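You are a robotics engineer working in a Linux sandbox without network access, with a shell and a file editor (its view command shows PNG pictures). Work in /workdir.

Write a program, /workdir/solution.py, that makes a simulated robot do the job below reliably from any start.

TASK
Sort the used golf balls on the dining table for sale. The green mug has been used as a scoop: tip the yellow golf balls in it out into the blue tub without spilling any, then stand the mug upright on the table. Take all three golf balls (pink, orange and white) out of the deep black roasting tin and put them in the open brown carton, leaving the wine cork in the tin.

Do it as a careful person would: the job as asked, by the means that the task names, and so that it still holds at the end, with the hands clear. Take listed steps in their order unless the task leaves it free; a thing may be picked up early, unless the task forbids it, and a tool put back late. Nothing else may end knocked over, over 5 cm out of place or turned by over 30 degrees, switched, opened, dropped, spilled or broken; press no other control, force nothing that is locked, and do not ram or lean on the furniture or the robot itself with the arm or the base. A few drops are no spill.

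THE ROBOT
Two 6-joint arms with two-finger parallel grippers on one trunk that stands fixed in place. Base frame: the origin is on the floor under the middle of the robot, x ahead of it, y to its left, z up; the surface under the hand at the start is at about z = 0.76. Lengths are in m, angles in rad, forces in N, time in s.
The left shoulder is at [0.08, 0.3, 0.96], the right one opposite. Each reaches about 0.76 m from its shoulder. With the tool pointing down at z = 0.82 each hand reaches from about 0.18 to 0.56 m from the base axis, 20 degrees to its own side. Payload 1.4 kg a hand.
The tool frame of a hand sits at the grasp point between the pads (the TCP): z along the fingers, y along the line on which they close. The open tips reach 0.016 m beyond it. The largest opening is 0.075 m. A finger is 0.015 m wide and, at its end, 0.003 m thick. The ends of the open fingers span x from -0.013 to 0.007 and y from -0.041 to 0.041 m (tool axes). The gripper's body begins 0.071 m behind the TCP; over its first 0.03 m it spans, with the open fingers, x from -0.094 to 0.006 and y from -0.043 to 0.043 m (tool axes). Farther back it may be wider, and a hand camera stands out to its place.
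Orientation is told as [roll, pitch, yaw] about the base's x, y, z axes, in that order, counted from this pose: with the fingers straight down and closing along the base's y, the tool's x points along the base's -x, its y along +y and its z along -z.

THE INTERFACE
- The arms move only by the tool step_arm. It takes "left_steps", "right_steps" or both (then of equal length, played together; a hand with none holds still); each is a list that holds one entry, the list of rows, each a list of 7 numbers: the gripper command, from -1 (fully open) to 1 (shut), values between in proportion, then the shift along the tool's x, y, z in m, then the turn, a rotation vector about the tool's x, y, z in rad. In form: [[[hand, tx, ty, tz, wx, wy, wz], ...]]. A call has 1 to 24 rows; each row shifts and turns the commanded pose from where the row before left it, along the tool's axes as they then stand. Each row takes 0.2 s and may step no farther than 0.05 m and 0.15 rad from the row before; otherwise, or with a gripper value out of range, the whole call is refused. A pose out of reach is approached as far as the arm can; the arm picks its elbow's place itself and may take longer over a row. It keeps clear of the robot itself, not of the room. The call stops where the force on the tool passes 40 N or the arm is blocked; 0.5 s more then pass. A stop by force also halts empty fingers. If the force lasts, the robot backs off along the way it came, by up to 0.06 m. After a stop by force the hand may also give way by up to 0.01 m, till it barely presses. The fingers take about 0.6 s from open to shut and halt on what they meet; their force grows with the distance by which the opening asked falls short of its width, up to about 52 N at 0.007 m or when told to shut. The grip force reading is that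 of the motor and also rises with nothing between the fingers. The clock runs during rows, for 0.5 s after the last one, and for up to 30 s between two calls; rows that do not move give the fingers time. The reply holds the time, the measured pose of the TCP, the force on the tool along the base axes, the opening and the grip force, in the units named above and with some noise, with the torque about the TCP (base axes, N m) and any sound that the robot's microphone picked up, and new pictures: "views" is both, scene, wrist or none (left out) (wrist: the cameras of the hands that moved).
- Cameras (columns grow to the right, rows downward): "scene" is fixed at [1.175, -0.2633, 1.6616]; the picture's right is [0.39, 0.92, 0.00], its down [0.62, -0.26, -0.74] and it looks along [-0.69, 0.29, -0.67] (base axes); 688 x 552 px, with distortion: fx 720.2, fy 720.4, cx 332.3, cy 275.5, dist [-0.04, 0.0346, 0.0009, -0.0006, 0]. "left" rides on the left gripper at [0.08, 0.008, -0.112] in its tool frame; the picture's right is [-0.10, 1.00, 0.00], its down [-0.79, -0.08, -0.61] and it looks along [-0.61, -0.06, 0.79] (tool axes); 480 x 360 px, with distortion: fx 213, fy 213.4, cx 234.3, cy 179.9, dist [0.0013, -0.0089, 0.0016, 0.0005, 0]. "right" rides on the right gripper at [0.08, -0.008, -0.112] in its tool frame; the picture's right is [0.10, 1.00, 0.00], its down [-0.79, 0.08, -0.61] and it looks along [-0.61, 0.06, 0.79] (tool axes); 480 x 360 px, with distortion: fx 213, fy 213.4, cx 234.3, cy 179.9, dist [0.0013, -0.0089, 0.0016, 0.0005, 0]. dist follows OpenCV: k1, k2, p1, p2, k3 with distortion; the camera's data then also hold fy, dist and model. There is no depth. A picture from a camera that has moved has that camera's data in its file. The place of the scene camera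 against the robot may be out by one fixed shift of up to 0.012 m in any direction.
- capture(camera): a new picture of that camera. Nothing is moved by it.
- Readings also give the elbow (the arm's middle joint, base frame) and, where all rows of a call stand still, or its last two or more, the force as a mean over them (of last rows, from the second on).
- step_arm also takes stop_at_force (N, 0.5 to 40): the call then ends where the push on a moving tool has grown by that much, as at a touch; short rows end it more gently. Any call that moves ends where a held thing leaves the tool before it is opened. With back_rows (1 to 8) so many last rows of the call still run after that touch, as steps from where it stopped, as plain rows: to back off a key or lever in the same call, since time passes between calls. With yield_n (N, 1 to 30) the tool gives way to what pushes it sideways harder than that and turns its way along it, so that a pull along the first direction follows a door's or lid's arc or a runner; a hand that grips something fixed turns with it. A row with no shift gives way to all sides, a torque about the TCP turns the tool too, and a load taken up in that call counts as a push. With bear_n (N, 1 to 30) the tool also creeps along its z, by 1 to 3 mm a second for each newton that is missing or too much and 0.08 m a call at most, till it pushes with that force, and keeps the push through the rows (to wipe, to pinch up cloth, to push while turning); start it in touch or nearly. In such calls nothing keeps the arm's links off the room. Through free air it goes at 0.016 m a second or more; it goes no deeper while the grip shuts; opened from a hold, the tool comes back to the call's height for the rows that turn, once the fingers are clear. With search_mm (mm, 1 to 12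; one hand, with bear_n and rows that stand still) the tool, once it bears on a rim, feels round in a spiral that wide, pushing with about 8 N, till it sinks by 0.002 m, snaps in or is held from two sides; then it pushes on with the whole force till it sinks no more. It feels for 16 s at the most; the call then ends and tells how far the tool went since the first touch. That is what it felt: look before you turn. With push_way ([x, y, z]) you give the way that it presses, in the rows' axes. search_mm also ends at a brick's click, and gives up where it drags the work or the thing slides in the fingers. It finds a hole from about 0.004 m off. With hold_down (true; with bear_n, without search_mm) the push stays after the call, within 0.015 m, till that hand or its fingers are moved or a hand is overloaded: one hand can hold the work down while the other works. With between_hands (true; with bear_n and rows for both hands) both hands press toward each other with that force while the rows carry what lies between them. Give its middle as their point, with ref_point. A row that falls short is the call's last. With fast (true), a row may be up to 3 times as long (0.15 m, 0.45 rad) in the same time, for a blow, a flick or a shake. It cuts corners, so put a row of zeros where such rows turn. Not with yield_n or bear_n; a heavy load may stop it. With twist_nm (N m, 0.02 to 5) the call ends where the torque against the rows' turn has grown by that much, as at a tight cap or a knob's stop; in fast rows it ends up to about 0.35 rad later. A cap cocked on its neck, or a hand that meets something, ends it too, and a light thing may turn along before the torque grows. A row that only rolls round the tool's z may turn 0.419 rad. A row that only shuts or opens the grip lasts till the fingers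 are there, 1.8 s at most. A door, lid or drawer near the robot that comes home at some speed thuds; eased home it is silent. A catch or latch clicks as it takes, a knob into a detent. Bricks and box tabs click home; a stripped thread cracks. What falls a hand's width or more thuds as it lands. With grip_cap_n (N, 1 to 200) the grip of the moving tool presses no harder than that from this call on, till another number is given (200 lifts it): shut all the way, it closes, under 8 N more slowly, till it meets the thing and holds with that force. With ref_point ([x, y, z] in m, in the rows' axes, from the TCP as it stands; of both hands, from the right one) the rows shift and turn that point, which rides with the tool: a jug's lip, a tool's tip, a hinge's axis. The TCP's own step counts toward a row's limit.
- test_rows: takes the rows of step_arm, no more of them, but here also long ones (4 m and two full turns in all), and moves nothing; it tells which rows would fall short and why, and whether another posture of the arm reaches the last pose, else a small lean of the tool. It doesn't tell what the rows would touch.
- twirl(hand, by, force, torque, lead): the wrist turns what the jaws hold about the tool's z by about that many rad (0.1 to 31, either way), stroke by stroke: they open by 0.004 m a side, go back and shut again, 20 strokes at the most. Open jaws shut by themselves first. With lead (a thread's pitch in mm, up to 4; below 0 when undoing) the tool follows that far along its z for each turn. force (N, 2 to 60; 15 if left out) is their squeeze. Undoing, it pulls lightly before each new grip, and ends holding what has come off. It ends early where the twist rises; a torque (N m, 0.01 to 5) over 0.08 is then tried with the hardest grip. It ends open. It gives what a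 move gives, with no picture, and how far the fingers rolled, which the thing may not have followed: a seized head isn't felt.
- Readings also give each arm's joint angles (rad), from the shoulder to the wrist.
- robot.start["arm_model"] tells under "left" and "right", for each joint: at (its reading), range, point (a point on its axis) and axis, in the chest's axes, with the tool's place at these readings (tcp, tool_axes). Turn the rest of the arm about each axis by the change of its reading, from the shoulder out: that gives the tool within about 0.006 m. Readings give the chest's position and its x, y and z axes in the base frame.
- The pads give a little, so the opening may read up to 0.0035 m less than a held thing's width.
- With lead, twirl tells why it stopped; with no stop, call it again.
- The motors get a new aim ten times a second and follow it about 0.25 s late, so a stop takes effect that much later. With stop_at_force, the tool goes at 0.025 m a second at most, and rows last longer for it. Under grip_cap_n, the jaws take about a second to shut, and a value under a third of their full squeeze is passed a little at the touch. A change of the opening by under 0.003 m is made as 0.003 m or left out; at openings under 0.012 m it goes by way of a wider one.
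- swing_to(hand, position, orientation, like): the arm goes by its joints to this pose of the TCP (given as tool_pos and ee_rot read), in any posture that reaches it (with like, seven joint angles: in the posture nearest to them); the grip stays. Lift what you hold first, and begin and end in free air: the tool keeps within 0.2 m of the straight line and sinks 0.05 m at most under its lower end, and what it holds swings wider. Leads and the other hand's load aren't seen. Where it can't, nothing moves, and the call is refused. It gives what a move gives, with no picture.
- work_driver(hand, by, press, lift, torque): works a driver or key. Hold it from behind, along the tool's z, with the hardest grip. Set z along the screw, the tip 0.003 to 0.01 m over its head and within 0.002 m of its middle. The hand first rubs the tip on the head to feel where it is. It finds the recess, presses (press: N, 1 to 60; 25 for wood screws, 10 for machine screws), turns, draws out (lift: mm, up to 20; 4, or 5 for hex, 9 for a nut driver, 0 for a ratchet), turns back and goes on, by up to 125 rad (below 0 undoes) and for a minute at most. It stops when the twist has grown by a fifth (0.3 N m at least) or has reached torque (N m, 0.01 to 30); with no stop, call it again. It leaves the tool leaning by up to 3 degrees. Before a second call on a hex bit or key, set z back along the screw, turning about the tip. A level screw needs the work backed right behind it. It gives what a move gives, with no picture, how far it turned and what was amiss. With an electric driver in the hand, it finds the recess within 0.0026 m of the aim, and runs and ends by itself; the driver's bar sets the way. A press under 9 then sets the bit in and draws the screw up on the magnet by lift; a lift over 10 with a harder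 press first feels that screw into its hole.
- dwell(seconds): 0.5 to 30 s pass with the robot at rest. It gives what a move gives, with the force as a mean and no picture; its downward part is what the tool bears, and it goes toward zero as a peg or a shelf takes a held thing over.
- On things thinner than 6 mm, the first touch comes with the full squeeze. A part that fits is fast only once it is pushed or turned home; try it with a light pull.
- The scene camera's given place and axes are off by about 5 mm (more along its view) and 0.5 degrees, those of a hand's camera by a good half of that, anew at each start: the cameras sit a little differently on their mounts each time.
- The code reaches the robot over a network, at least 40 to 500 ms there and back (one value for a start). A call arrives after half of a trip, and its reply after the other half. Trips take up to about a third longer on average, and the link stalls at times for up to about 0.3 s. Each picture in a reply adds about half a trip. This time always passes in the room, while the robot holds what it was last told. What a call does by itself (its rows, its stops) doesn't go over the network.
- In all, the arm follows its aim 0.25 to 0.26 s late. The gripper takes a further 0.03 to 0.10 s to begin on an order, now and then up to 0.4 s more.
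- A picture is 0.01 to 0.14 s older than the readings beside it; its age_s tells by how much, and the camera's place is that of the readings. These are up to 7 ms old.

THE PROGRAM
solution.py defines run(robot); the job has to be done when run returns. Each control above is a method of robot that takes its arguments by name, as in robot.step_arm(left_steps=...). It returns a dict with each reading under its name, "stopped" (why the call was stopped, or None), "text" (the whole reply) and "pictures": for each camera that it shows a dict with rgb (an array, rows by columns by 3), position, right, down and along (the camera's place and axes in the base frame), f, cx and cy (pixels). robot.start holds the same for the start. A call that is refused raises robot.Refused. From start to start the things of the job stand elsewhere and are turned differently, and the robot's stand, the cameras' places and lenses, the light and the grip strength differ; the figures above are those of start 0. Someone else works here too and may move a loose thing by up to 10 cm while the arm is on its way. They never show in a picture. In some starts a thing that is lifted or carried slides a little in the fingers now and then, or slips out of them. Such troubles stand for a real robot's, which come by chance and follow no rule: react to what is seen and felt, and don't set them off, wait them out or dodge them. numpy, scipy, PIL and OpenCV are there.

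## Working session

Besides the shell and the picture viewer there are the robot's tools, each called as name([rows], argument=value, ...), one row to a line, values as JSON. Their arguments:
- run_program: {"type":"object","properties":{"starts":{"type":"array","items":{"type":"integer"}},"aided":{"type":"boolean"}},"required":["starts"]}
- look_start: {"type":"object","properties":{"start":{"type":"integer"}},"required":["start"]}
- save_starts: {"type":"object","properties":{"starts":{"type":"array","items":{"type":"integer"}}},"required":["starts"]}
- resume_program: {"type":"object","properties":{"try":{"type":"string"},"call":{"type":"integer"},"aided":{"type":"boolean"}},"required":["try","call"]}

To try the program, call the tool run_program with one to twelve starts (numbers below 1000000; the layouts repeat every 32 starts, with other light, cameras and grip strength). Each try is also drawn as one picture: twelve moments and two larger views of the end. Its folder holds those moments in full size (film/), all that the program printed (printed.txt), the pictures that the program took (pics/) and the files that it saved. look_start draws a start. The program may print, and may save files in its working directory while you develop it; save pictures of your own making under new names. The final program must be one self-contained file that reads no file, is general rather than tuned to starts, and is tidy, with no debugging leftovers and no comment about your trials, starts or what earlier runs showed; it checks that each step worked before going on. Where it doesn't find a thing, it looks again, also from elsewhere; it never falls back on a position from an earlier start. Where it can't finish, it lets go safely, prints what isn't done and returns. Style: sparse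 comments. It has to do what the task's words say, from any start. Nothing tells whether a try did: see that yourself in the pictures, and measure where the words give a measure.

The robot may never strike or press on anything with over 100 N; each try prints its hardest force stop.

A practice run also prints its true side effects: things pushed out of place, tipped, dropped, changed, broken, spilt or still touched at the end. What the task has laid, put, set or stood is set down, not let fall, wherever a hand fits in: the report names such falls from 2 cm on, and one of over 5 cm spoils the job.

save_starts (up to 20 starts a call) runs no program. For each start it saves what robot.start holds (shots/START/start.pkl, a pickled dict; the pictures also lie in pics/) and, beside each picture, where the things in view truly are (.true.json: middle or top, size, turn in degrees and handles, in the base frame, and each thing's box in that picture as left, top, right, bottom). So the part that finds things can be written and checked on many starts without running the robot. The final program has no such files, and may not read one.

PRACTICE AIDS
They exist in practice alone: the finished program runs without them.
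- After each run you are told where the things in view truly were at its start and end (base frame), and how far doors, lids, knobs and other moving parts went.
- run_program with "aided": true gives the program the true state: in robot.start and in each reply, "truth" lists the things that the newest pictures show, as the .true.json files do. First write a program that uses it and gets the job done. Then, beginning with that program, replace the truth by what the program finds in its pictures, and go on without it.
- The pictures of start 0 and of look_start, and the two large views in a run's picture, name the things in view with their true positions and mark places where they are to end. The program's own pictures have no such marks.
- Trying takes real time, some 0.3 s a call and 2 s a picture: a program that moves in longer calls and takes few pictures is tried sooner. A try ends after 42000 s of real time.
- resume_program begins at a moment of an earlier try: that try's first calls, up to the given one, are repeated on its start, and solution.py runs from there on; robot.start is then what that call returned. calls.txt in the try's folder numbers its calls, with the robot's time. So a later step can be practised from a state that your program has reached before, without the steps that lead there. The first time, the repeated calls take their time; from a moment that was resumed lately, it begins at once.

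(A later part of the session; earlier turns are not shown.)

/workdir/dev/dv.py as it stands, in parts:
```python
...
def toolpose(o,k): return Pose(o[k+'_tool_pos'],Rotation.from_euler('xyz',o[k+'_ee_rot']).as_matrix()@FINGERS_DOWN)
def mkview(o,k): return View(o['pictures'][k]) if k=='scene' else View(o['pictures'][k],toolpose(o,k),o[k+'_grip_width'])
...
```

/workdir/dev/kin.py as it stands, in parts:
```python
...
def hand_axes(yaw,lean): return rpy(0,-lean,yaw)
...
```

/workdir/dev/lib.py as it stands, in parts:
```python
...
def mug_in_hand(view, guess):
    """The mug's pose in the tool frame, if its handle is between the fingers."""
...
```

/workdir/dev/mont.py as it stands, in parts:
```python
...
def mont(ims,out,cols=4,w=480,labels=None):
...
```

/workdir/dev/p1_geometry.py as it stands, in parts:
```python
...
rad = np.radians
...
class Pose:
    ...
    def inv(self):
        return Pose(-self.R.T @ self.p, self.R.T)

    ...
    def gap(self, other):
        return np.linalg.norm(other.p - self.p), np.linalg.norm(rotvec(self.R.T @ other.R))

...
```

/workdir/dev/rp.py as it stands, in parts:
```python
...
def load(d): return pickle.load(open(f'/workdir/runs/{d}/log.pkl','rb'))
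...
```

```bash
cd /workdir/dev; cat p3_find.py; cat devlog.py tm.py
```

```text
# ---------------------------------------------------------------- finding things

MODELS = {  # each thing's edges, and how they look
    "mug": [(mug_edges, colour_step("green"))],
    "mug body": [(lambda view, pose: mug_edges(view, pose, False), colour_step("green"))],
    "tub": [(box_edges(TUB), colour_step("blue"))],
    "carton": [(carton_edges, card_step), (box_edges(CARTON), card_border)],
    "tin": [(box_edges(TIN), dark_step)],
    "ball": [(ball_edges, any_step)],
}


class Sighting:
    """A thing's pose on the table, the shares of its edges that fit and that show, and the camera's unread lean."""

    def __init__(self, x, met, seen):
        self.pose, self.lean = Pose(x[:3], about_z(x[3])), x[4:]
        self.met, self.seen = met, seen


def in_zone(p, margin=0.0):
    return 0.28 - margin < p[0] < 0.76 + margin and abs(p[1]) < 0.55 + margin


def fit_standing(view, model, pose, turn=0.2, lean=(0.0, 0.0)):
    height, reaches = (0.001, (8, 6, 4, 3, 3)) if view.tool is None else (0.006, (18, 12, 8, 5, 3, 3))
    start = [*pose.p[:2], TABLE, pose.yaw, *lean]
    spread = [0.02, 0.02, height, turn, view.sway, view.sway]
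    return Sighting(*fit_edges(view, MODELS[model], on_table(view), start, spread, reaches))


def fit_again(view, model, pose):
    """Fits a thing at or close to the place where it was."""
    best = fit_standing(view, model, pose, 0.1)
    for shift in ring(0.01, 0.0, 5):
        if best.met < 0.78:
            best = max(best, fit_standing(view, model, pose.shifted(shift), 0.1), key=lambda s: s.met)
    return best


def overlap(view, mask, body, pose, mouth=None):
    drawn = view.region(pose @ body) & (1 - view.hidden)
    if mouth is not None and view.eye[2] > TABLE + mouth[0, 2]:
        drawn &= 1 - view.region(pose @ mouth)
    return cv2.countNonZero(drawn & mask) / max(cv2.countNonZero(drawn | mask), 1)


def climb(score, x, steps):
    x, best = np.array(x, float), score(x)
    for scale in (1.0, 0.5, 0.25):
        for _ in range(6):
            tries = [x + sign * scale * d for d in np.diag(steps) for sign in (-1, 1)]
            values = [score(t) for t in tries]
            if max(values) <= best:
                break
            x, best = tries[int(np.argmax(values))], max(values)
    return x, best


def blob_poses(view, mask, body, size, height, yaws, near, mouth=None):
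    """Rough poses of the blobs that could be the thing, best first."""
    found = []
    for blob, area, middle in view.blobs(mask & (1 - view.hidden), 60):
        p = view.at_height(middle, TABLE + height)[0]
        share = area / (size * view.pixels_per_m(p)) ** 2
        if not in_zone(p, 0.03) or not 0.1 < share < 4 or (near is not None and apart(p, near) > 0.2):
            continue
        blob = blob.astype(np.uint8)

        def score(x):
            return overlap(view, blob, body, standing(*x), mouth)
        x = max(([p[0], p[1], yaw] for yaw in yaws), key=score)
        x, _ = climb(score, x, [0.016, 0.016, 0.2])
        x, value = climb(score, max(([x[0], x[1], x[2] + yaw] for yaw in yaws), key=score), [0.006, 0.006, 0.15])
        found.append((value, standing(*x)))
    return [pose for value, pose in sorted(found, key=lambda f: -f[0]) if value > 0.35][:3]


def best_of(sightings, met=0.55, seen=0.35):
    good = [s for s in sightings if s.met > met and s.seen > seen and in_zone(s.pose.p)]
    return max(good, key=lambda s: s.met, default=None)


def find_mug(view, near=None):
    """The upright mug; its x axis points along the handle."""
    green = view.mask("green")
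    filled = cv2.morphologyEx(green, cv2.MORPH_CLOSE, np.ones((3, 3), np.uint8))
    found = []
    for pose in blob_poses(view, filled, mug_body()[::3], 0.075, 0.04, [0.0], near, ring(MUG_R - 0.003, MUG_H, 16)):
        body = fit_standing(view, "mug body", pose)
        place = on_table(view)
        level = np.clip(view.layer("green") / (view.layer("light") + 10), 0, 0.15)
        scores = []
        yaws = rad(np.arange(0, 360, 4))
        for yaw in yaws:
            seen_at = place(np.r_[body.pose.p, yaw, body.lean])
            uv = view.project(seen_at @ handle_arc(0.004))
            if not scores:
                clear = 1.0 - cv2.dilate(view.region(seen_at @ mug_body()), np.ones((3, 3), np.uint8))
            scores.append(((view.sample(level, uv) - 0.05) * view.sample(clear, uv) * view.shows(uv)).sum())
        scores = ndimage.gaussian_filter1d(np.array(scores), 1, mode="wrap") - 0.01 * np.cos(yaws)
        pose = standing(*body.pose.p[:2], yaws[np.argmax(scores)])
        found.append(fit_standing(view, "mug", pose, lean=body.lean))
    return best_of(found)


def find_tub(view, near=None):
    poses = blob_poses(view, view.mask("blue"), box_body(TUB), 0.13, 0.03, rad([0, 22, 45, 67]), near)
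    return best_of(fit_standing(view, "tub", pose) for pose in poses)


def top_view(view, z, cell):
    """The picture laid flat on the plane at z, where it shows that plane, and the cells' places."""
    x, y = np.meshgrid(np.arange(0.2, 0.88, cell), np.arange(-0.62, 0.62, cell), indexing="ij")
    uv = view.project(np.stack([x, y, np.full_like(x, z)], -1))
    maps = np.clip(uv, -9, 9999).astype(np.float32)
    flat = cv2.remap(cv2.GaussianBlur(view.rgb, (0, 0), 0.6), maps[..., 0], maps[..., 1], cv2.INTER_LINEAR)
    return flat, view.shows(uv).astype(np.float32), x, y


def stencil(cell, yaw, inside):
    """A kernel over the cells whose places in a frame turned by yaw are inside."""
    k = np.arange(-int(0.2 / cell), int(0.2 / cell) + 1) * cell
    x, y = np.meshgrid(k, k, indexing="ij")
    kernel = inside(x * np.cos(yaw) + y * np.sin(yaw), y * np.cos(yaw) - x * np.sin(yaw)).astype(np.float32)
    return kernel / kernel.sum()


def peaks(scores, yaws, x, y, near, count):
    best, which = np.max(scores, axis=0), np.argmax(scores, axis=0)
    best[(x < 0.3) | (x > 0.67) | (np.abs(y) > 0.5)] = -9
    if near is not None:
        best[np.hypot(x - near[0], y - near[1]) > 0.16] = -9
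    poses = []
    for _ in range(count):
        i = np.unravel_index(np.argmax(best), best.shape)
        poses.append((best[i], standing(x[i], y[i], yaws[which[i]])))
        best[np.hypot(x - x[i], y - y[i]) < 0.015] = -9
    return poses


def find_tin(view, near=None):
    cell, yaws = 0.005, rad(np.arange(-90, 90, 7.5))
    flat, shown, x, y = top_view(view, TABLE + 0.6 * TIN[2], cell)
    black = (np.clip((34 - flat.max(-1)) / 16, 0, 1) - 0.4) * shown
    a, b = TIN[0] / 2, TIN[1] / 2
    scores = []
    for yaw in yaws:
        inner = stencil(cell, yaw, lambda u, v: (abs(u) < a) & (abs(v) < b))
        outer = stencil(cell, yaw, lambda u, v: (abs(u) < a + 0.04) & (abs(v) < b + 0.04) & ((abs(u) > a) | (abs(v) > b)))
        scores.append(cv2.filter2D(black, -1, inner - 0.3 * outer, borderType=cv2.BORDER_CONSTANT))
    mask = (view.layer("light") < 26).astype(np.uint8) & (1 - view.hidden)
    found = []
    for value, pose in peaks(scores, yaws, x, y, near, 1):
        around = mask & view.region(pose @ np.vstack([ring(0.22, 0, 16), ring(0.22, TIN[2], 16)]))

        def score(t):
            return overlap(view, around, box_body(TIN), standing(*t))
        for turn in rad([0, 45, 90, 135]) if value > 0.12 else []:
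            at, share = climb(score, [*pose.p[:2], pose.yaw + turn], [0.016, 0.016, 0.15])
            if share > 0.45:
                found.append(fit_standing(view, "tin", standing(*at)))
    return best_of(found, met=0.45)


def find_carton(view, near=None):
    cell, yaws = 0.003, rad(np.arange(-90, 90, 6))
    flat, shown, x, y = top_view(view, TABLE + CARTON[2], cell)
    r, g, b = cv2.split(np.log(cv2.GaussianBlur(flat, (0, 0), 1.0) + 6))
    woody = (r - g > 0.08) & (r - g < 0.55) & (g - b > 0.1) & (g > 3.2) & (shown > 0)
    if not woody.any():
        return None
    depth = (g - b) - 0.5 * g
    brown = (np.clip((depth - np.percentile(depth[woody], 40)) / 0.5, 0, 1) * woody - 0.3) * shown
    red = np.log(flat[..., 0] + 10)
    slope = [np.clip(d / 0.05, -2, 2) * cv2.erode(shown, np.ones((3, 3))) for d in np.gradient(red)]
    a, c = CARTON[0] / 2 - 0.003, CARTON[1] / 2 - 0.003
    scores = []
    for yaw in yaws:
        score = 2 * cv2.filter2D(brown, -1, stencil(cell, yaw, lambda u, v: (abs(u) < a) & (abs(v) < c)))
        for k in range(4):
            out, half = (a, c) if k % 2 == 0 else (c, a)
            side = yaw + k * np.pi / 2
            rise = np.clip(slope[0] * np.cos(side) + slope[1] * np.sin(side), 0, 1).astype(np.float32)
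            score += 0.4 * cv2.filter2D(rise, -1, stencil(cell, side, lambda u, v: (abs(u - out) < 0.004) & (abs(v) < half)))
        scores.append(score)
    found = [fit_again(view, "carton", pose) for value, pose in peaks(scores, yaws, x, y, near, 2) if value > 0.6]
    return best_of(found, met=0.56, seen=0.5)


def fit_ball(view, p):
    """A ball's middle from its outline; the farther off it is, the more its height is taken as known."""
    reaches = [max(BALL_R * view.pixels_per_m(p) * k, 2.0) for k in (0.35, 0.25, 0.15, 0.1, 0.08)]
    spread = [0.02, 0.02, 0.001 if view.tool is None else 0.02]
    fitted, met, seen = fit_edges(view, MODELS["ball"], lambda x: Pose(x, np.eye(3)), p, spread, reaches)
    if abs(fitted[2] - p[2]) > 0.035:
        return fitted, 0.0, seen
    trust = 1 / (1 + (np.linalg.norm(fitted - view.eye) / 0.2) ** 4)
    return trust * fitted + (1 - trust) * view.at_height(view.project(fitted), p[2])[0], met, seen


def colour_share(view, colour, p, radii):
    """The share of a ball's colour on circles round it, their sizes given in ball radii."""
    middle, edge = view.project(p), view.project(ball_edges(view, Pose(p, np.eye(3)))[0])
    uv = np.vstack([middle + k * (edge - middle) for k in radii])
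    shown = view.shows(uv)
    return (view.sample(view.mask(colour).astype(np.float32), uv) * shown).sum() / max(shown.sum(), 1)


def find_balls(view, colour, near=None, within=0.2, doubt=0.6):
    """The middles of the balls of a colour that lie at about the table's height, best first."""
    z = TABLE + BALL_R + 0.003
    mask = cv2.morphologyEx(view.mask(colour), cv2.MORPH_CLOSE, np.ones((3, 3), np.uint8)) & (1 - view.hidden)
    depth = cv2.GaussianBlur(cv2.distanceTransform(ndimage.binary_fill_holes(mask).astype(np.uint8), cv2.DIST_L2, 5), (0, 0), 1)
    v, u = np.nonzero((depth == ndimage.maximum_filter(depth, 7)) & (depth > 1.5))
    found = []
    for i in np.argsort(-depth[v, u])[:200]:
        p = view.at_height([u[i], v[i]], z)[0]
        if not in_zone(p) or (near is not None and apart(p, near) > within):
            continue
        if not 0.35 < depth[v[i], u[i]] / (BALL_R * view.pixels_per_m(p)) < 1.45 or any(apart(p, f[1]) < 0.02 for f in found):
            continue
        p, met, seen = fit_ball(view, p)
        inside, around = colour_share(view, colour, p, (0.2, 0.4, 0.6, 0.8)), colour_share(view, colour, p, (1.3,))
        flaws = (1 - met) + 0.5 * (1 - inside) + 0.5 * around + 0.2 * (1 - seen)
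        if flaws < doubt * (0.65 if colour == "white" else 1.0) and inside > 0.45 and seen > 0.3:
            found.append((flaws, p))
    found = [p for _, p in sorted(found, key=lambda f: f[0])]
    return [p for i, p in enumerate(found) if all(apart(p, q) > 0.03 for q in found[:i])]


def find_cork(view, tin):
    r, g, b = cv2.split(cv2.GaussianBlur(view.rgb, (0, 0), 1))
    size = int(0.045 * view.pixels_per_m(tin.p)) | 1
    raised = cv2.morphologyEx(r, cv2.MORPH_TOPHAT, np.ones((size, size), np.uint8))
    tan = (r - b > 0.2 * r) & (r - g > 0.08 * r) & (r - g < 0.4 * r) & (g > b) & (raised > 18)
    mask = tan & (view.region(tin @ outline(TIN, TIN[2], 0.006)) > view.hidden)
    for _, area, middle in view.blobs(cv2.morphologyEx(mask.astype(np.uint8), cv2.MORPH_OPEN, np.ones((4, 4)))):
        p = view.at_height(middle, TABLE + CORK_H / 2)[0]
        if 0.25 < area / (2 * CORK_R * CORK_H * view.pixels_per_m(p) ** 2) < 1.6:
            return p
    return None


def locate(view, things):
    """The move of the camera that lays the edges of all these things on the picture's, and the share that fits."""
    things = [(model, pose) for model, pose in things if unit(pose.p - view.eye) @ view.axes[2] > 0.5]
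    if len(things) < 3:
        return None, 0.0
    scene = [(lambda _, world, drawn=edges(view, pose): (world @ drawn[0], drawn[1]), strength)
             for model, pose in things for edges, strength in MODELS[model]]

    def place(x):
        return Pose(view.tool.p + x[:3] - rot(x[3:]) @ view.tool.p, rot(x[3:]))

    def fit(start, reaches):
        return fit_edges(view, scene, place, start, [0.012] * 3 + [0.06] * 3, reaches)

    turns = itertools.product((-0.07, 0.0, 0.07), repeat=3) if view.sway > 0.02 else [(0.0, 0.0, 0.0)]
    rough = sorted((fit([0, 0, 0, *turn], (20, 14, 9, 6)) for turn in turns), key=lambda f: -f[1])
    x, met, _ = max((fit(x, (9, 6, 4, 3, 3)) for x, _, _ in rough[:4]), key=lambda f: f[1])
    return place(x).inv(), met


def mug_in_hand(view, guess):
    """The mug's pose in the tool frame, if its handle is between the fingers."""
    green = view.mask("green").astype(np.float32)
    pivot = guess.inv() @ np.zeros(3)
    probes = np.vstack([mug_body()[::4], mug_handle()[::3]])
    tries = []
    for pitch in rad([-10, 0, 10, 20, 30, 45]):
        for grip in [pivot, *handle_arc(0.006, 9)[1:]]:
            turn = rot([0, pitch, 0]) @ guess.R
            held = Pose(-turn @ grip, turn)
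            drawn = view.region(view.tool @ held @ probes) * (1 - view.hidden)
            round_it = cv2.dilate(drawn, np.ones((41, 41), np.uint8)) * (1 - view.hidden)
            tries.append(((green * drawn).sum() / max(drawn.sum() + (green * (round_it - drawn)).sum(), 1), held))
    best = (0.0, None)
    for _, held in sorted(tries, key=lambda t: -t[0])[:3]:
        def place(x):
            return view.tool @ Pose(x[:3], rot(x[3:])) @ held
        x, met, seen = fit_edges(view, MODELS["mug"], place, np.zeros(6), [0.01, 0.003, 0.01, 0.04, 0.2, 0.04])
        if seen > 0.25 and met > best[0]:
            best = (met, view.tool.inv() @ place(x))
    return best[1], best[0]


def mug_is_empty(view, mug):
    mouth = view.region(mug @ ring(MUG_R - 0.004, MUG_H))
    return (mouth & view.mask("yellow")).sum() < 0.015 * mouth.sum()




import pickle, traceback, time
np.set_printoptions(precision=4,suppress=True,linewidth=200)
class Spy:
    def __init__(s,robot):
        s.r=robot; s.t={}; s.start=robot.start; s.Refused=robot.Refused; s.log=[('start',{},robot.start)]; s.truth=robot.start.get('truth')
    def __getattr__(s,n):
        f=getattr(s.r,n)
        def call(**kw):
            t=time.time()
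            try: o=f(**kw)
            except s.Refused as e:
                s.log.append((n,kw,{'refused':str(e)})); raise
            s.log.append((n,kw,o)); s.t[n]=s.t.get(n,0)+time.time()-t
            if o.get('stopped'): print('   STOPPED',len(s.log)-1,o['stopped'])
            if o.get('heard'): print('   heard',len(s.log)-1,o['heard'])
            return o
        return call
    def dump(s): pickle.dump(s.log,open('log.pkl','wb'))
_run=run
def run(robot):
    spy=Spy(robot); t=time.time()
    try: _run(spy)
    except Exception: print(traceback.format_exc()[-700:])
    print('calls',len(spy.log),'real %.0f'%(time.time()-t),{k:round(v) for k,v in spy.t.items()})
    spy.dump()
# compact timeline: mug poses, carton/tin/cork moves, stops, sounds, widths while holding
from dv import *
for d in sys.argv[1:]:
    log=pickle.load(open(f'/workdir/runs/{d}/log.pkl','rb')); last={}; out=[]; w={'left':None,'right':None}
    for i,(n,kw,o) in enumerate(log):
        if 'refused' in o: out.append(f'{i} REFUSED'); continue
        if o.get('stopped'): out.append(f"{i} STOP {o['stopped'][:60]}")
        if o.get('heard'): out.append(f"{i} HEARD {o['heard']}")
        for s in w:
            if s+'_steps' in kw:
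                shut=kw[s+'_steps'][0][-1][0]>.9; x=o[s+'_grip_width']
                if shut and (w[s] is None or abs(x-w[s])>.0006): out.append(f'{i} {s[0]}w {x*1e3:.1f}'); w[s]=x
                if not shut: w[s]=None
        if o.get('pictures') and 'truth' in o:
            for t in o['truth']:
                if t['name'] in('mug','clean-ball tub','sale carton','roasting tin','wine cork'):
                    v=np.r_[np.array(t['centre'])*1e3,t['yaw'],t['tilt']]
                    if t['name'] in last and np.abs(v-last[t['name']]).max()>2.5: out.append(f"{i} {t['name'].split()[-1]} {' '.join(str(int(a)) for a in v)}")
                    if t['name'] not in last or np.abs(v-last[t['name']]).max()>2.5: last[t['name']]=v
    print('##',d,' | '.join(out))
```

```bash
cd /workdir/dev; ls ../runs/*/log.pkl; cat ../runs/011_start113/printed.txt ../runs/011_start113/calls.txt; cat ../runs/011_start100/printed.txt; python3 tm.py 011_start113 011_start112 011_start98 011_start109 011_start110 011_start114; cat dv.py mont.py
```

```text
../runs/003_start0/log.pkl
../runs/004_start0/log.pkl
../runs/005_start0/log.pkl
../runs/006_start0/log.pkl
../runs/006_start7/log.pkl
../runs/007_start0/log.pkl
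../runs/007_start7/log.pkl
../runs/008_start10/log.pkl
../runs/008_start15/log.pkl
../runs/008_start7/log.pkl
../runs/009_start10/log.pkl
../runs/009_start15/log.pkl
../runs/009_start3/log.pkl
../runs/010_start12/log.pkl
../runs/010_start21/log.pkl
../runs/010_start26/log.pkl
../runs/010_start29/log.pkl
../runs/010_start31/log.pkl
../runs/010_start8/log.pkl
../runs/011_start101/log.pkl
../runs/011_start102/log.pkl
../runs/011_start105/log.pkl
../runs/011_start107/log.pkl
../runs/011_start109/log.pkl
../runs/011_start110/log.pkl
../runs/011_start112/log.pkl
../runs/011_start113/log.pkl
../runs/011_start114/log.pkl
../runs/011_start97/log.pkl
../runs/011_start98/log.pkl
   STOPPED 23 stopped in row 16 (right hand): the held thing left the tool; the commanded pose is now the measured one
the right arm was stopped: stopped in row 16 (right hand): the held thing left the tool; the commanded pose is now the measured one
   heard 24 thud, thud
   heard 25 thud, thud
the mug is not to be found
Not done: the mug is not standing empty; the balls are not in the carton
calls 46 real 289 {'step_arm': 205, 'capture': 75}
1 4.1 s step_arm
2 7.5 s step_arm
3 8.1 s capture
4 8.8 s capture
5 13.6 s step_arm
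6 14.0 s capture
7 14.7 s capture
8 19.8 s step_arm
9 20.3 s capture
10 23.8 s step_arm
11 24.2 s capture
12 26.6 s step_arm
13 28.0 s step_arm
14 29.3 s step_arm
15 30.7 s step_arm
16 31.1 s capture
17 33.1 s step_arm
18 33.5 s capture
19 36.0 s step_arm
20 37.5 s step_arm
21 39.9 s step_arm
22 40.3 s capture
23 46.5 s step_arm
24 48.5 s step_arm
25 50.8 s step_arm
26 54.0 s step_arm
27 54.5 s capture
28 57.5 s step_arm
29 58.0 s capture
30 58.9 s capture
31 62.1 s step_arm
32 62.6 s capture
33 63.3 s capture
34 66.6 s step_arm
35 67.1 s capture
36 67.9 s capture
37 71.3 s step_arm
38 71.7 s capture
39 72.4 s capture
40 76.8 s step_arm
41 77.2 s capture
42 77.9 s capture
43 81.2 s step_arm
44 81.7 s capture
45 82.4 s capture
the tub is not where it was
the tub is not where it was
the tub is not where it was
the tub is not where it was
the tub is not where it was
the tub is not where it was
Not done: the mug is not standing empty
calls 269 real 1575 {'step_arm': 1382, 'capture': 164}
## 011_start113 19 rw 12.9 | 22 mug 523 -190 827 -179 1 | 23 STOP stopped in row 16 (right hand): the held thing left the tool | 23 rw 0.0 | 24 HEARD thud, thud | 25 HEARD thud, thud | 27 mug 513 -261 791 168 89
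## 011_start112 17 rw 12.5 | 20 mug 542 -207 832 -178 1 | 21 rw 13.8 | 22 mug 592 -122 834 -130 66 | 26 mug 598 -85 875 -132 24 | 29 mug 590 -70 874 -141 46 | 31 mug 587 -70 866 -145 58 | 39 mug 596 -109 897 -131 24 | 42 mug 610 -169 851 179 30 | 46 mug 629 -187 847 179 30 | 53 mug 581 -142 807 165 0 | 73 lw 41.8 | 92 lw 41.4 | 114 lw 41.8
## 011_start98 20 rw 12.4 | 23 mug 590 -249 832 -180 0 | 26 mug 630 -192 872 -155 16 | 29 mug 631 -173 879 -161 48 | 32 mug 616 -169 869 -159 59 | 40 mug 640 -208 875 -153 4 | 40 tub 619 -67 782 -92 0 | 43 mug 585 -251 829 180 2 | 50 mug 573 -251 807 180 0 | 64 lw 41.7 | 85 lw 41.3 | 104 lw 41.5
## 011_start109 18 rw 12.6 | 21 mug 502 -314 835 174 1 | 22 rw 14.0 | 23 mug 529 -292 829 -145 51 | 25 mug 542 -269 868 -147 22 | 28 mug 542 -243 872 -153 47 | 30 mug 529 -255 869 -163 62 | 38 mug 536 -281 880 -144 12 | 38 tub 537 -141 782 -95 0 | 41 mug 508 -312 838 175 30 | 48 mug 484 -305 807 169 0 | 64 lw 41.2 | 84 lw 41.2 | 103 lw 41.6
## 011_start110 17 rw 12.9 | 20 mug 498 -308 835 176 1 | 24 mug 519 -256 876 -161 16 | 27 mug 520 -233 874 -167 47 | 29 mug 515 -231 870 -169 58 | 36 mug 535 -280 876 -162 4 | 36 tub 531 -135 782 -93 0 | 39 mug 495 -311 825 175 3 | 46 mug 487 -310 807 175 0 | 60 lw 41.4 | 81 lw 41.2 | 102 lw 41.4
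## 011_start114 16 rw 12.9 | 19 mug 527 -225 826 176 4 | 22 mug 569 -153 877 -156 17 | 24 mug 585 -129 868 -161 46 | 26 mug 596 -127 859 -163 57 | 34 mug 595 -158 859 -153 2 | 34 tub 574 -30 782 84 0 | 37 mug 524 -226 827 177 2 | 44 mug 518 -226 807 176 0 | 59 lw 41.6 | 79 lw 41.3 | 104 lw 41.6
import sys; sys.path.insert(0,'/workdir/dev')
import pickle, json
import lib
from lib import *
from mont import mont
np.set_printoptions(precision=4,suppress=True,linewidth=170)
def start(i): return pickle.load(open(f'/workdir/shots/{i}/start.pkl','rb'))
def true(i): return json.load(open(f'/workdir/shots/{i}/pics/000_scene.true.json'))['things']
def toolpose(o,k): return Pose(o[k+'_tool_pos'],Rotation.from_euler('xyz',o[k+'_ee_rot']).as_matrix()@FINGERS_DOWN)
def mkview(o,k): return View(o['pictures'][k]) if k=='scene' else View(o['pictures'][k],toolpose(o,k),o[k+'_grip_width'])
def tpose(T,name):
    o=[t for t in T if t['name']==name][0]; y=rad(o['yaw']); c=np.array(o['centre'])
    if name=='mug': c=c-0.019*heading(y)
    if name=='roasting tin': y+=np.pi/2
    return standing(c[0],c[1],y)
def show(v,pts,s=3,pad=25,crop=True,hid=True):
    im=v.rgb[:,:,::-1].astype('uint8').copy()
    if hid: im[(v.hidden>0)&(cv2.erode(v.hidden,np.ones((3,3)))==0)]=(0,255,255)
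    uv=v.project(pts); im=cv2.resize(im,None,fx=s,fy=s,interpolation=cv2.INTER_CUBIC)
    for u in np.clip(uv,-999,9999): cv2.circle(im,(int(round((u[0]+.5)*s-.5)),int(round((u[1]+.5)*s-.5))),1,(255,0,255),-1)
    if crop:
        a=(np.clip(uv.min(0)-pad,0,[v.w-30,v.h-30])*s).astype(int); b=(np.clip(uv.max(0)+pad,30,[v.w,v.h])*s).astype(int); im=im[a[1]:b[1],a[0]:b[0]]
    return im
class Fake:
    def __init__(s,st): s.start=st
def aims(log,side):
    A=Arm(Fake(log[0][2]),side); aim=A.aim; out=[]
    for i,(n,kw,o) in enumerate(log):
        if n=='step_arm' and side+'_steps' in kw:
            for r in kw[side+'_steps'][0]: aim=aim@Pose(r[1:4],rot(r[4:7]))
            A.read(o)
            if o['stopped']: aim=A.tool
            out.append((i,aim,A.tool,A.q.copy(),A.width,o))
    return A,out
import sys,cv2,numpy as np
def mont(ims,out,cols=4,w=480,labels=None):
    h=int(w*0.75); T=[]
    for i,im in enumerate(ims):
        if isinstance(im,str): lab=im.split('/')[-1][:-4]; im=cv2.imread(im)
        else: lab=labels[i] if labels else str(i)
        s=min(w/im.shape[1],h/im.shape[0]); im=cv2.resize(im,None,fx=s,fy=s,interpolation=cv2.INTER_AREA if s<1 else cv2.INTER_CUBIC)
        c=np.zeros((h,w,3),np.uint8); c[:im.shape[0],:im.shape[1]]=im[:h,:w]
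        cv2.putText(c,lab,(4,16),0,0.55,(0,0,255),2); T.append(c)
    while len(T)%cols: T.append(np.zeros((h,w,3),np.uint8))
    cv2.imwrite(out,np.vstack([np.hstack(T[i:i+cols]) for i in range(0,len(T),cols)]))
if __name__=='__main__':
    mont(sys.argv[3:],'/workdir/dev/m.png',int(sys.argv[1]),int(sys.argv[2]))
```

View /workdir/runs/011_start113/film.png

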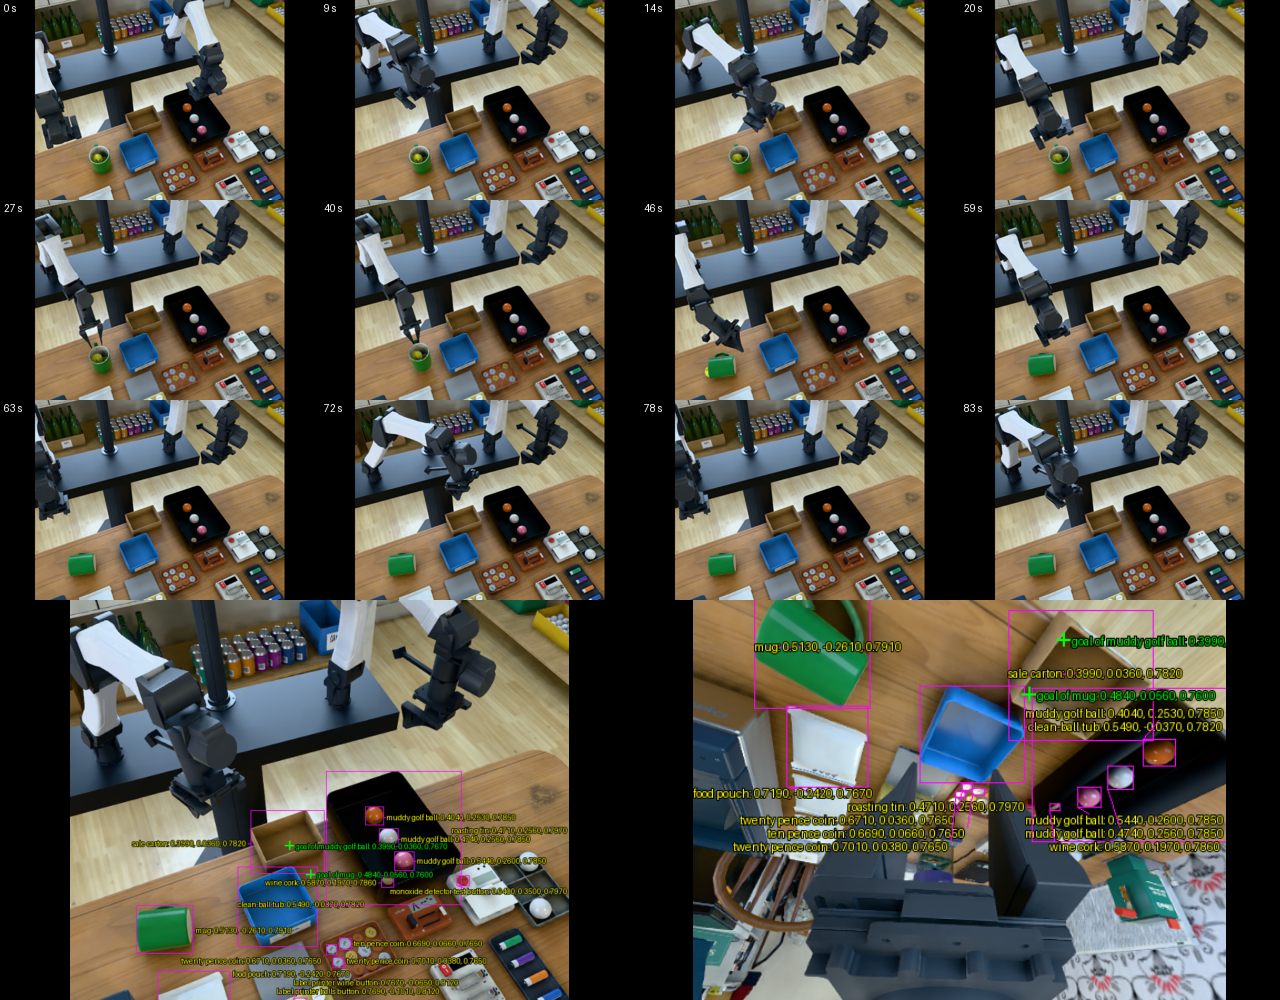

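```bash
cd /workdir/dev; cat > t19.py <<'EOF'
from dv import *
import glob,os
for f in sorted(glob.glob('/workdir/runs/*/log.pkl')):
    d=f.split('/')[3]
    if d<'008': continue
    log=pickle.load(open(f,'rb')); out=[]; n0=None
    for i,(n,kw,o) in enumerate(log):
        if 'right_steps' in kw and kw['right_steps'][0][-1][0]>.9 and n0 is None: n0=i
    if n0 is None: continue
    ws=[(round(log[j][2]['right_grip_width']*1e3,1),log[j][2]['right_grip_force']) for j in range(n0,n0+7)]
    # mug in tool before closing
    j=n0-1; o=log[j][2]
    T=toolpose(o,'right'); lean=np.degrees(np.arccos(-T.R[2,2]))
    zs=[round(log[j][2]['right_tool_pos'][2],3) for j in range(n0,n0+7)]
    print(d,'lean %.0f'%lean,ws,zs)
EOF
python3 t19.py; python3 - <<'EOF'
import pickle
log=pickle.load(open('/workdir/runs/011_start113/log.pkl','rb'))
for i in (21,23): print(log[i][2]['text']); print(len(log[i][1]['right_steps'][0]))
import numpy as np
np.set_printoptions(precision=4,suppress=True,linewidth=170)
print(np.array(log[23][1]['right_steps'][0]))
print([t for t in log[22][2]['truth'] if t['name']=='mug'])
EOF
```

```text
clock: 39.9
left_tool_pos: [0.288, 0.4006, 0.9586]
left_ee_rot: [0.002, 0.0, 0.409]
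left_force: [3.7, 0.8, 1.6]
left_mean force: [3.08, 0.41, 1.05]
left_ft_torque: [0.04, 0.02, 0.03]
left_grip_width: 0.0749
left_grip_force: 0.1
left_joint angles: [-0.414, 0.084, 0.0, 1.824, 1.234, 1.573, -0.005]
left_elbow: [0.0989, 0.317, 1.2228]
right_tool_pos: [0.473, -0.1845, 0.8654]
right_ee_rot: [0.19, -1.061, -0.138]
right_force: [0.5, 0.0, -7.5]
right_mean force: [-0.09, -0.1, -8.47]
right_ft_torque: [0.02, 0.08, 0.01]
right_grip_width: 0.0129
right_grip_force: 49.3
right_joint angles: [0.337, 0.243, 0.0, 2.463, -0.621, 1.796, 0.23]
right_elbow: [0.139, -0.2719, 1.2159]
right joints allow a turn about the tool's z of: [1.745, -2.269]
chest position: [0.0001, -0.0, 0.9599]
chest axes: [[1.0, 0.0, -0.0001], [0.0, 1.0, 0.0], [0.0001, 0.0, 1.0]]
7
clock: 46.5
left_tool_pos: [0.288, 0.4005, 0.9585]
left_ee_rot: [0.002, 0.0, 0.409]
left_force: [-0.2, 0.5, 0.9]
left_ft_torque: [0.0, -0.02, 0.02]
left_grip_width: 0.0749
left_grip_force: 0.0
left_joint angles: [-0.414, 0.084, 0.0, 1.824, 1.234, 1.573, -0.005]
left_elbow: [0.0989, 0.317, 1.2228]
right_tool_pos: [0.5427, -0.1829, 0.9323]
right_ee_rot: [-0.234, -1.115, 0.977]
right_force: [1.4, 0.5, -0.2]
right_ft_torque: [-0.01, -0.01, 0.01]
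right_grip_width: 0.0
right_grip_force: 38.5
right_joint angles: [0.091, 0.316, 0.0, 2.037, -0.253, 1.012, -0.415]
right_elbow: [0.1618, -0.291, 1.211]
right joints allow a turn about the tool's z of: [2.443, -1.571]
chest position: [-0.0, -0.0, 0.9599]
chest axes: [[1.0, 0.0, 0.0], [0.0, 1.0, 0.0], [0.0, 0.0, 1.0]]
stopped in row 16 (right hand): the held thing left the tool; the commanded pose is now the measured one
17
[[ 1.     -0.0149  0.0018 -0.0057  0.0003 -0.0048  0.0002]
 [ 1.      0.0012 -0.0008  0.0039 -0.0415  0.0059 -0.0375]
 [ 1.      0.0007 -0.0011  0.0028 -0.0411  0.0088 -0.0377]
 [ 1.     -0.     -0.0012  0.0022 -0.0412  0.0104 -0.0374]
 [ 1.     -0.0011 -0.0011  0.0024 -0.0418  0.0057 -0.0367]
 [ 1.     -0.0028 -0.0012  0.0022 -0.0419  0.0047 -0.0365]
 [ 1.     -0.0026 -0.0014  0.0022 -0.042   0.0053 -0.0362]
 [ 1.     -0.0033 -0.0016  0.0022 -0.0421  0.0059 -0.0358]
 [ 1.     -0.0031 -0.0018  0.0021 -0.0423  0.0064 -0.0353]
 [ 1.     -0.003  -0.0019  0.0024 -0.0426  0.0067 -0.0347]
 [ 1.     -0.0029 -0.0021  0.0023 -0.0429  0.007  -0.0341]
 [ 1.     -0.0029 -0.0023  0.0025 -0.0432  0.0071 -0.0333]
 [ 1.     -0.0027 -0.0025  0.0025 -0.0435  0.0071 -0.0326]
 [ 1.     -0.0008 -0.0025  0.0036 -0.0438  0.007  -0.0318]
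 [ 1.     -0.0007 -0.0027  0.0036 -0.044   0.0068 -0.0311]
 [ 1.      0.      0.      0.      0.      0.      0.    ]
 [ 1.      0.      0.      0.      0.      0.      0.    ]]
[{'name': 'mug', 'centre': [0.523, -0.19, 0.827], 'size': [0.116, 0.078, 0.095], 'yaw': -179.0, 'tilt': 1, 'foot_top_z': [0.779, 0.875], 'handles': [[0.47, -0.191, 0.835]]}]Traceback (most recent call last):
  File "/workdir/dev/t19.py", line 10, in <module>
    ws=[(round(log[j][2]['right_grip_width']*1e3,1),log[j][2]['right_grip_force']) for j in range(n0,n0+7)]
               ~~~~~~~~~^^^^^^^^^^^^^^^^^^^^
KeyError: 'right_grip_width'
```

```bash
cd /workdir/dev; cat > t19.py <<'EOF'
from dv import *
import glob,os
for f in sorted(glob.glob('/workdir/runs/*/log.pkl')):
    d=f.split('/')[3]
    if d<'008': continue
    log=pickle.load(open(f,'rb')); n0=None
    L=[(i,kw,o) for i,(n,kw,o) in enumerate(log) if 'right_steps' in kw and 'refused' not in o]
    k=[j for j,(i,kw,o) in enumerate(L) if kw['right_steps'][0][-1][0]>.9]
    if not k: continue
    k=k[0]
    T=toolpose(L[k][2],'right'); lean=np.degrees(np.arccos(-T.R[2,2]))
    turn=np.degrees(toolpose(L[k+2][2],'right').gap(toolpose(L[k+3][2],'right'))[1])
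    print(d[:12].ljust(12),'lean %.0f turn %3.0f'%(lean,turn),' '.join('%.1f/%.0f/%.3f'%(o['right_grip_width']*1e3,o['right_grip_force'],o['right_tool_pos'][2]) for i,kw,o in [L[k],L[k+2],L[k+3],L[k+4]]))
EOF
python3 t19.py
```

```text
Traceback (most recent call last):
  File "/workdir/dev/t19.py", line 12, in <module>
    turn=np.degrees(toolpose(L[k+2][2],'right').gap(toolpose(L[k+3][2],'right'))[1])
                                                             ~^^^^^
IndexError: list index out of range
```

```bash
cd /workdir/dev; sed -i 's/    if not k: continue/    if not k or len(L)<k[0]+5: continue/' t19.py; python3 t19.py
```

```text
008_start7   lean 59 turn  66 12.6/54/0.831 12.6/55/0.856 12.6/54/0.896 12.6/54/0.896
009_start10  lean 57 turn  38 12.4/54/0.820 12.4/54/0.842 12.4/54/0.886 12.4/54/0.896
009_start15  lean 55 turn  24 12.6/59/0.814 13.7/58/0.853 13.7/58/0.884 13.7/59/0.896
009_start3   lean 53 turn  37 12.6/52/0.808 12.6/52/0.833 12.6/52/0.866 12.6/52/0.875
010_start12  lean 53 turn  33 12.2/60/0.811 12.2/60/0.839 12.2/60/0.867 12.2/60/0.879
010_start21  lean 53 turn  29 12.2/56/0.810 12.2/56/0.834 12.2/56/0.862 12.2/56/0.874
010_start26  lean 54 turn  45 12.6/60/0.813 12.6/60/0.839 12.6/60/0.881 12.6/60/0.891
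010_start29  lean 52 turn  44 12.5/55/0.808 12.5/55/0.833 13.7/55/0.870 13.7/55/0.875
010_start31  lean 55 turn  43 12.5/51/0.817 12.5/51/0.841 12.5/51/0.882 12.5/51/0.891
010_start8   lean 52 turn  45 12.2/56/0.806 12.2/56/0.831 12.2/56/0.874 12.2/56/0.882
011_start101 lean 60 turn  47 12.7/59/0.834 12.7/59/0.858 12.5/59/0.904 12.5/59/0.913
011_start102 lean 55 turn  45 12.4/54/0.813 13.6/54/0.855 13.6/55/0.895 13.6/54/0.895
011_start105 lean 56 turn  43 12.7/59/0.818 12.7/59/0.844 12.7/59/0.883 12.7/59/0.892
011_start107 lean 53 turn  27 12.2/56/0.808 12.2/56/0.834 12.2/56/0.865 12.2/56/0.874
011_start109 lean 51 turn  41 12.6/50/0.804 12.6/50/0.833 14.0/50/0.875 14.0/50/0.891
011_start110 lean 51 turn  23 12.9/59/0.807 12.9/58/0.835 12.9/58/0.866 12.9/58/0.881
011_start112 lean 57 turn  48 12.5/50/0.826 12.5/49/0.852 13.8/50/0.900 13.8/51/0.932
011_start113 lean 61 turn  44 12.9/50/0.842 12.9/49/0.865 0.0/38/0.932 45.2/0/0.932
011_start114 lean 54 turn  30 12.9/55/0.815 12.9/55/0.838 12.9/55/0.883 12.9/55/0.892
011_start97  lean 53 turn  33 12.4/51/0.811 12.4/51/0.843 12.4/51/0.867 12.4/51/0.879
011_start98  lean 57 turn  26 12.4/58/0.829 12.4/58/0.854 12.4/58/0.891 12.4/58/0.898
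```

```bash
cd /workdir/dev; cat > t20.py <<'EOF'
from dv import *
ims=[];labs=[]
for d in ['009_start15','010_start29','011_start102','011_start109','011_start112','011_start113']:
    log=pickle.load(open(f'/workdir/runs/{d}/log.pkl','rb'))
    held=Pose([0.056,0,0.056],hand_axes(np.pi,rad(55))).inv(); c=0
    for i,(n,kw,o) in enumerate(log):
        if n=='capture' and kw['camera']=='right' and 0.008<o['right_grip_width']<0.018:
            v=mkview(o,'right'); h,met=mug_in_hand(v,held)
            if met>.6: held=h
            g=held.inv(); lean=np.degrees(np.arctan2(-g.R[0,2],-g.R[2,2]))
            print(d,i,'t %.1f'%o['clock'],'tcp in mug',(g.p*1e3).round(1),'lean %.1f met %.2f w %.1f'%(lean,met,o['right_grip_width']*1e3))
            if c<2: ims.append(v.rgb[:,:,::-1].astype('uint8')); labs.append(f'{d} {i}')
            c+=1
mont(ims,'m.png',4,400,labs)
EOF
python3 t20.py
```

```text
Traceback (most recent call last):
  File "/workdir/dev/t20.py", line 7, in <module>
    if n=='capture' and kw['camera']=='right' and 0.008<o['right_grip_width']<0.018:
                                                        ~^^^^^^^^^^^^^^^^^^^^
KeyError: 'right_grip_width'
```

View /workdir/dev/m.png

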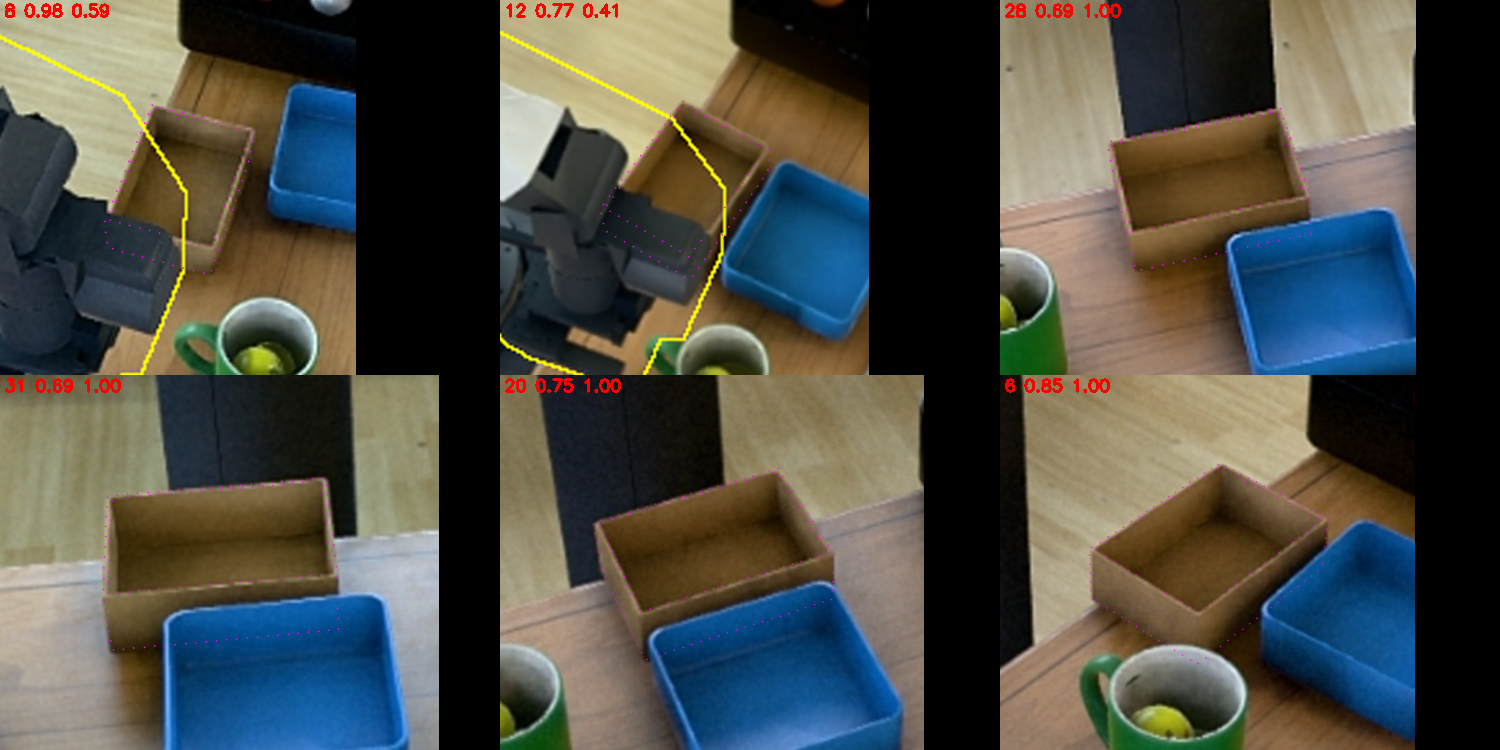

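```bash
cd /workdir/dev; cat > t20.py <<'EOF'
from dv import *
ims=[];labs=[]
for d in ['009_start15','010_start29','011_start102','011_start109','011_start112','011_start113']:
    log=pickle.load(open(f'/workdir/runs/{d}/log.pkl','rb'))
    held=Pose([0.056,0,0.056],hand_axes(np.pi,rad(55))).inv(); c=0; last={}
    for i,(n,kw,o) in enumerate(log):
        last={**last,**o}; o=last
        if n=='capture' and kw['camera']=='right' and 0.008<o['right_grip_width']<0.018:
            v=mkview(o,'right'); h,met=mug_in_hand(v,held)
            if met>.6: held=h
            g=held.inv(); lean=np.degrees(np.arctan2(-g.R[0,2],-g.R[2,2]))
            print(d,i,'t %.1f'%o['clock'],'tcp in mug',(g.p*1e3).round(1),'lean %.1f met %.2f w %.1f'%(lean,met,o['right_grip_width']*1e3))
            if c<2: ims.append(v.rgb[:,:,::-1].astype('uint8')); labs.append(f'{d} {i}')
            c+=1
mont(ims,'m.png',4,400,labs)
EOF
python3 t20.py
```

```text
009_start15 19 t 28.9 tcp in mug [56.2 -1.7 70.7] lean 73.5 met 0.91 w 13.7
009_start15 22 t 36.0 tcp in mug [58.8 -1.9 69.3] lean 76.0 met 0.95 w 13.7
009_start15 25 t 39.9 tcp in mug [59.8 -2.1 70. ] lean 75.5 met 0.92 w 13.7
009_start15 27 t 42.0 tcp in mug [60.4 -2.3 70.2] lean 75.6 met 1.00 w 13.7
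009_start15 35 t 61.0 tcp in mug [58.5 -1.7 69.2] lean 76.1 met 0.95 w 13.7
009_start15 38 t 66.0 tcp in mug [62.2 -2.2 70.5] lean 74.5 met 0.93 w 13.7
010_start29 19 t 29.3 tcp in mug [61.7  1.8 56.7] lean 51.4 met 0.92 w 12.5
010_start29 23 t 37.7 tcp in mug [63.4 -2.  66.9] lean 86.6 met 0.95 w 13.7
010_start29 26 t 42.8 tcp in mug [62.4  0.5 66.5] lean 89.5 met 0.90 w 13.7
010_start29 29 t 46.1 tcp in mug [59.6  0.9 68.9] lean 84.3 met 0.82 w 13.7
010_start29 37 t 66.2 tcp in mug [65.   1.  66.6] lean 87.1 met 0.97 w 13.7
010_start29 40 t 71.6 tcp in mug [60.2  0.7 68.7] lean 83.9 met 0.95 w 13.7
011_start102 20 t 36.2 tcp in mug [61.7 -0.1 64.8] lean 83.1 met 1.00 w 13.6
011_start102 23 t 45.2 tcp in mug [60.4  0.1 66.3] lean 81.8 met 1.00 w 13.6
011_start102 26 t 50.0 tcp in mug [60.1  0.3 67. ] lean 80.5 met 0.95 w 13.6
011_start102 28 t 52.6 tcp in mug [61.5  0.3 67.1] lean 80.8 met 0.92 w 13.6
011_start102 36 t 73.6 tcp in mug [61.6  0.5 66.3] lean 81.2 met 0.99 w 13.6
011_start102 39 t 80.1 tcp in mug [61.5  0.4 66.7] lean 83.5 met 1.00 w 13.3
011_start109 21 t 31.3 tcp in mug [58.2 -2.1 58.1] lean 51.8 met 0.91 w 12.6
011_start109 23 t 36.7 tcp in mug [67.4 -0.5 71.7] lean 93.0 met 0.61 w 14.0
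011_start109 25 t 39.9 tcp in mug [72.  -0.6 71.2] lean 101.0 met 0.81 w 14.0
011_start109 28 t 43.9 tcp in mug [78.3  0.9 64.7] lean 95.9 met 0.66 w 14.0
011_start109 30 t 46.0 tcp in mug [78.3  0.9 64.7] lean 95.9 met 0.54 w 14.0
011_start109 38 t 65.1 tcp in mug [70.7 -1.1 74.1] lean 100.0 met 0.85 w 14.0
011_start109 41 t 69.9 tcp in mug [70.7 -1.1 74.1] lean 100.0 met 0.59 w 13.8
011_start112 20 t 27.4 tcp in mug [54.5  0.8 59.4] lean 48.7 met 0.95 w 12.5
011_start112 22 t 33.0 tcp in mug [72.2 -0.3 73.6] lean 111.8 met 0.96 w 13.8
011_start112 26 t 39.0 tcp in mug [73.4 -0.7 72.2] lean 112.2 met 0.87 w 13.8
011_start112 29 t 42.7 tcp in mug [73.1 -1.3 71.9] lean 112.9 met 0.93 w 13.8
011_start112 31 t 44.2 tcp in mug [72.7 -1.8 74.4] lean 111.8 met 0.99 w 13.8
011_start112 39 t 62.4 tcp in mug [72.9 -1.4 72.9] lean 115.2 met 0.96 w 13.8
011_start112 42 t 67.8 tcp in mug [73.1 -0.2 69.4] lean 117.5 met 0.99 w 13.8
011_start112 43 t 67.8 tcp in mug [72.3 -0.9 72.5] lean 116.5 met 0.96 w 13.8
011_start112 46 t 70.5 tcp in mug [72.7 -1.8 73. ] lean 115.9 met 0.98 w 13.8
011_start113 22 t 39.9 tcp in mug [64.8 -1.8 62.8] lean 52.4 met 0.88 w 12.9
```

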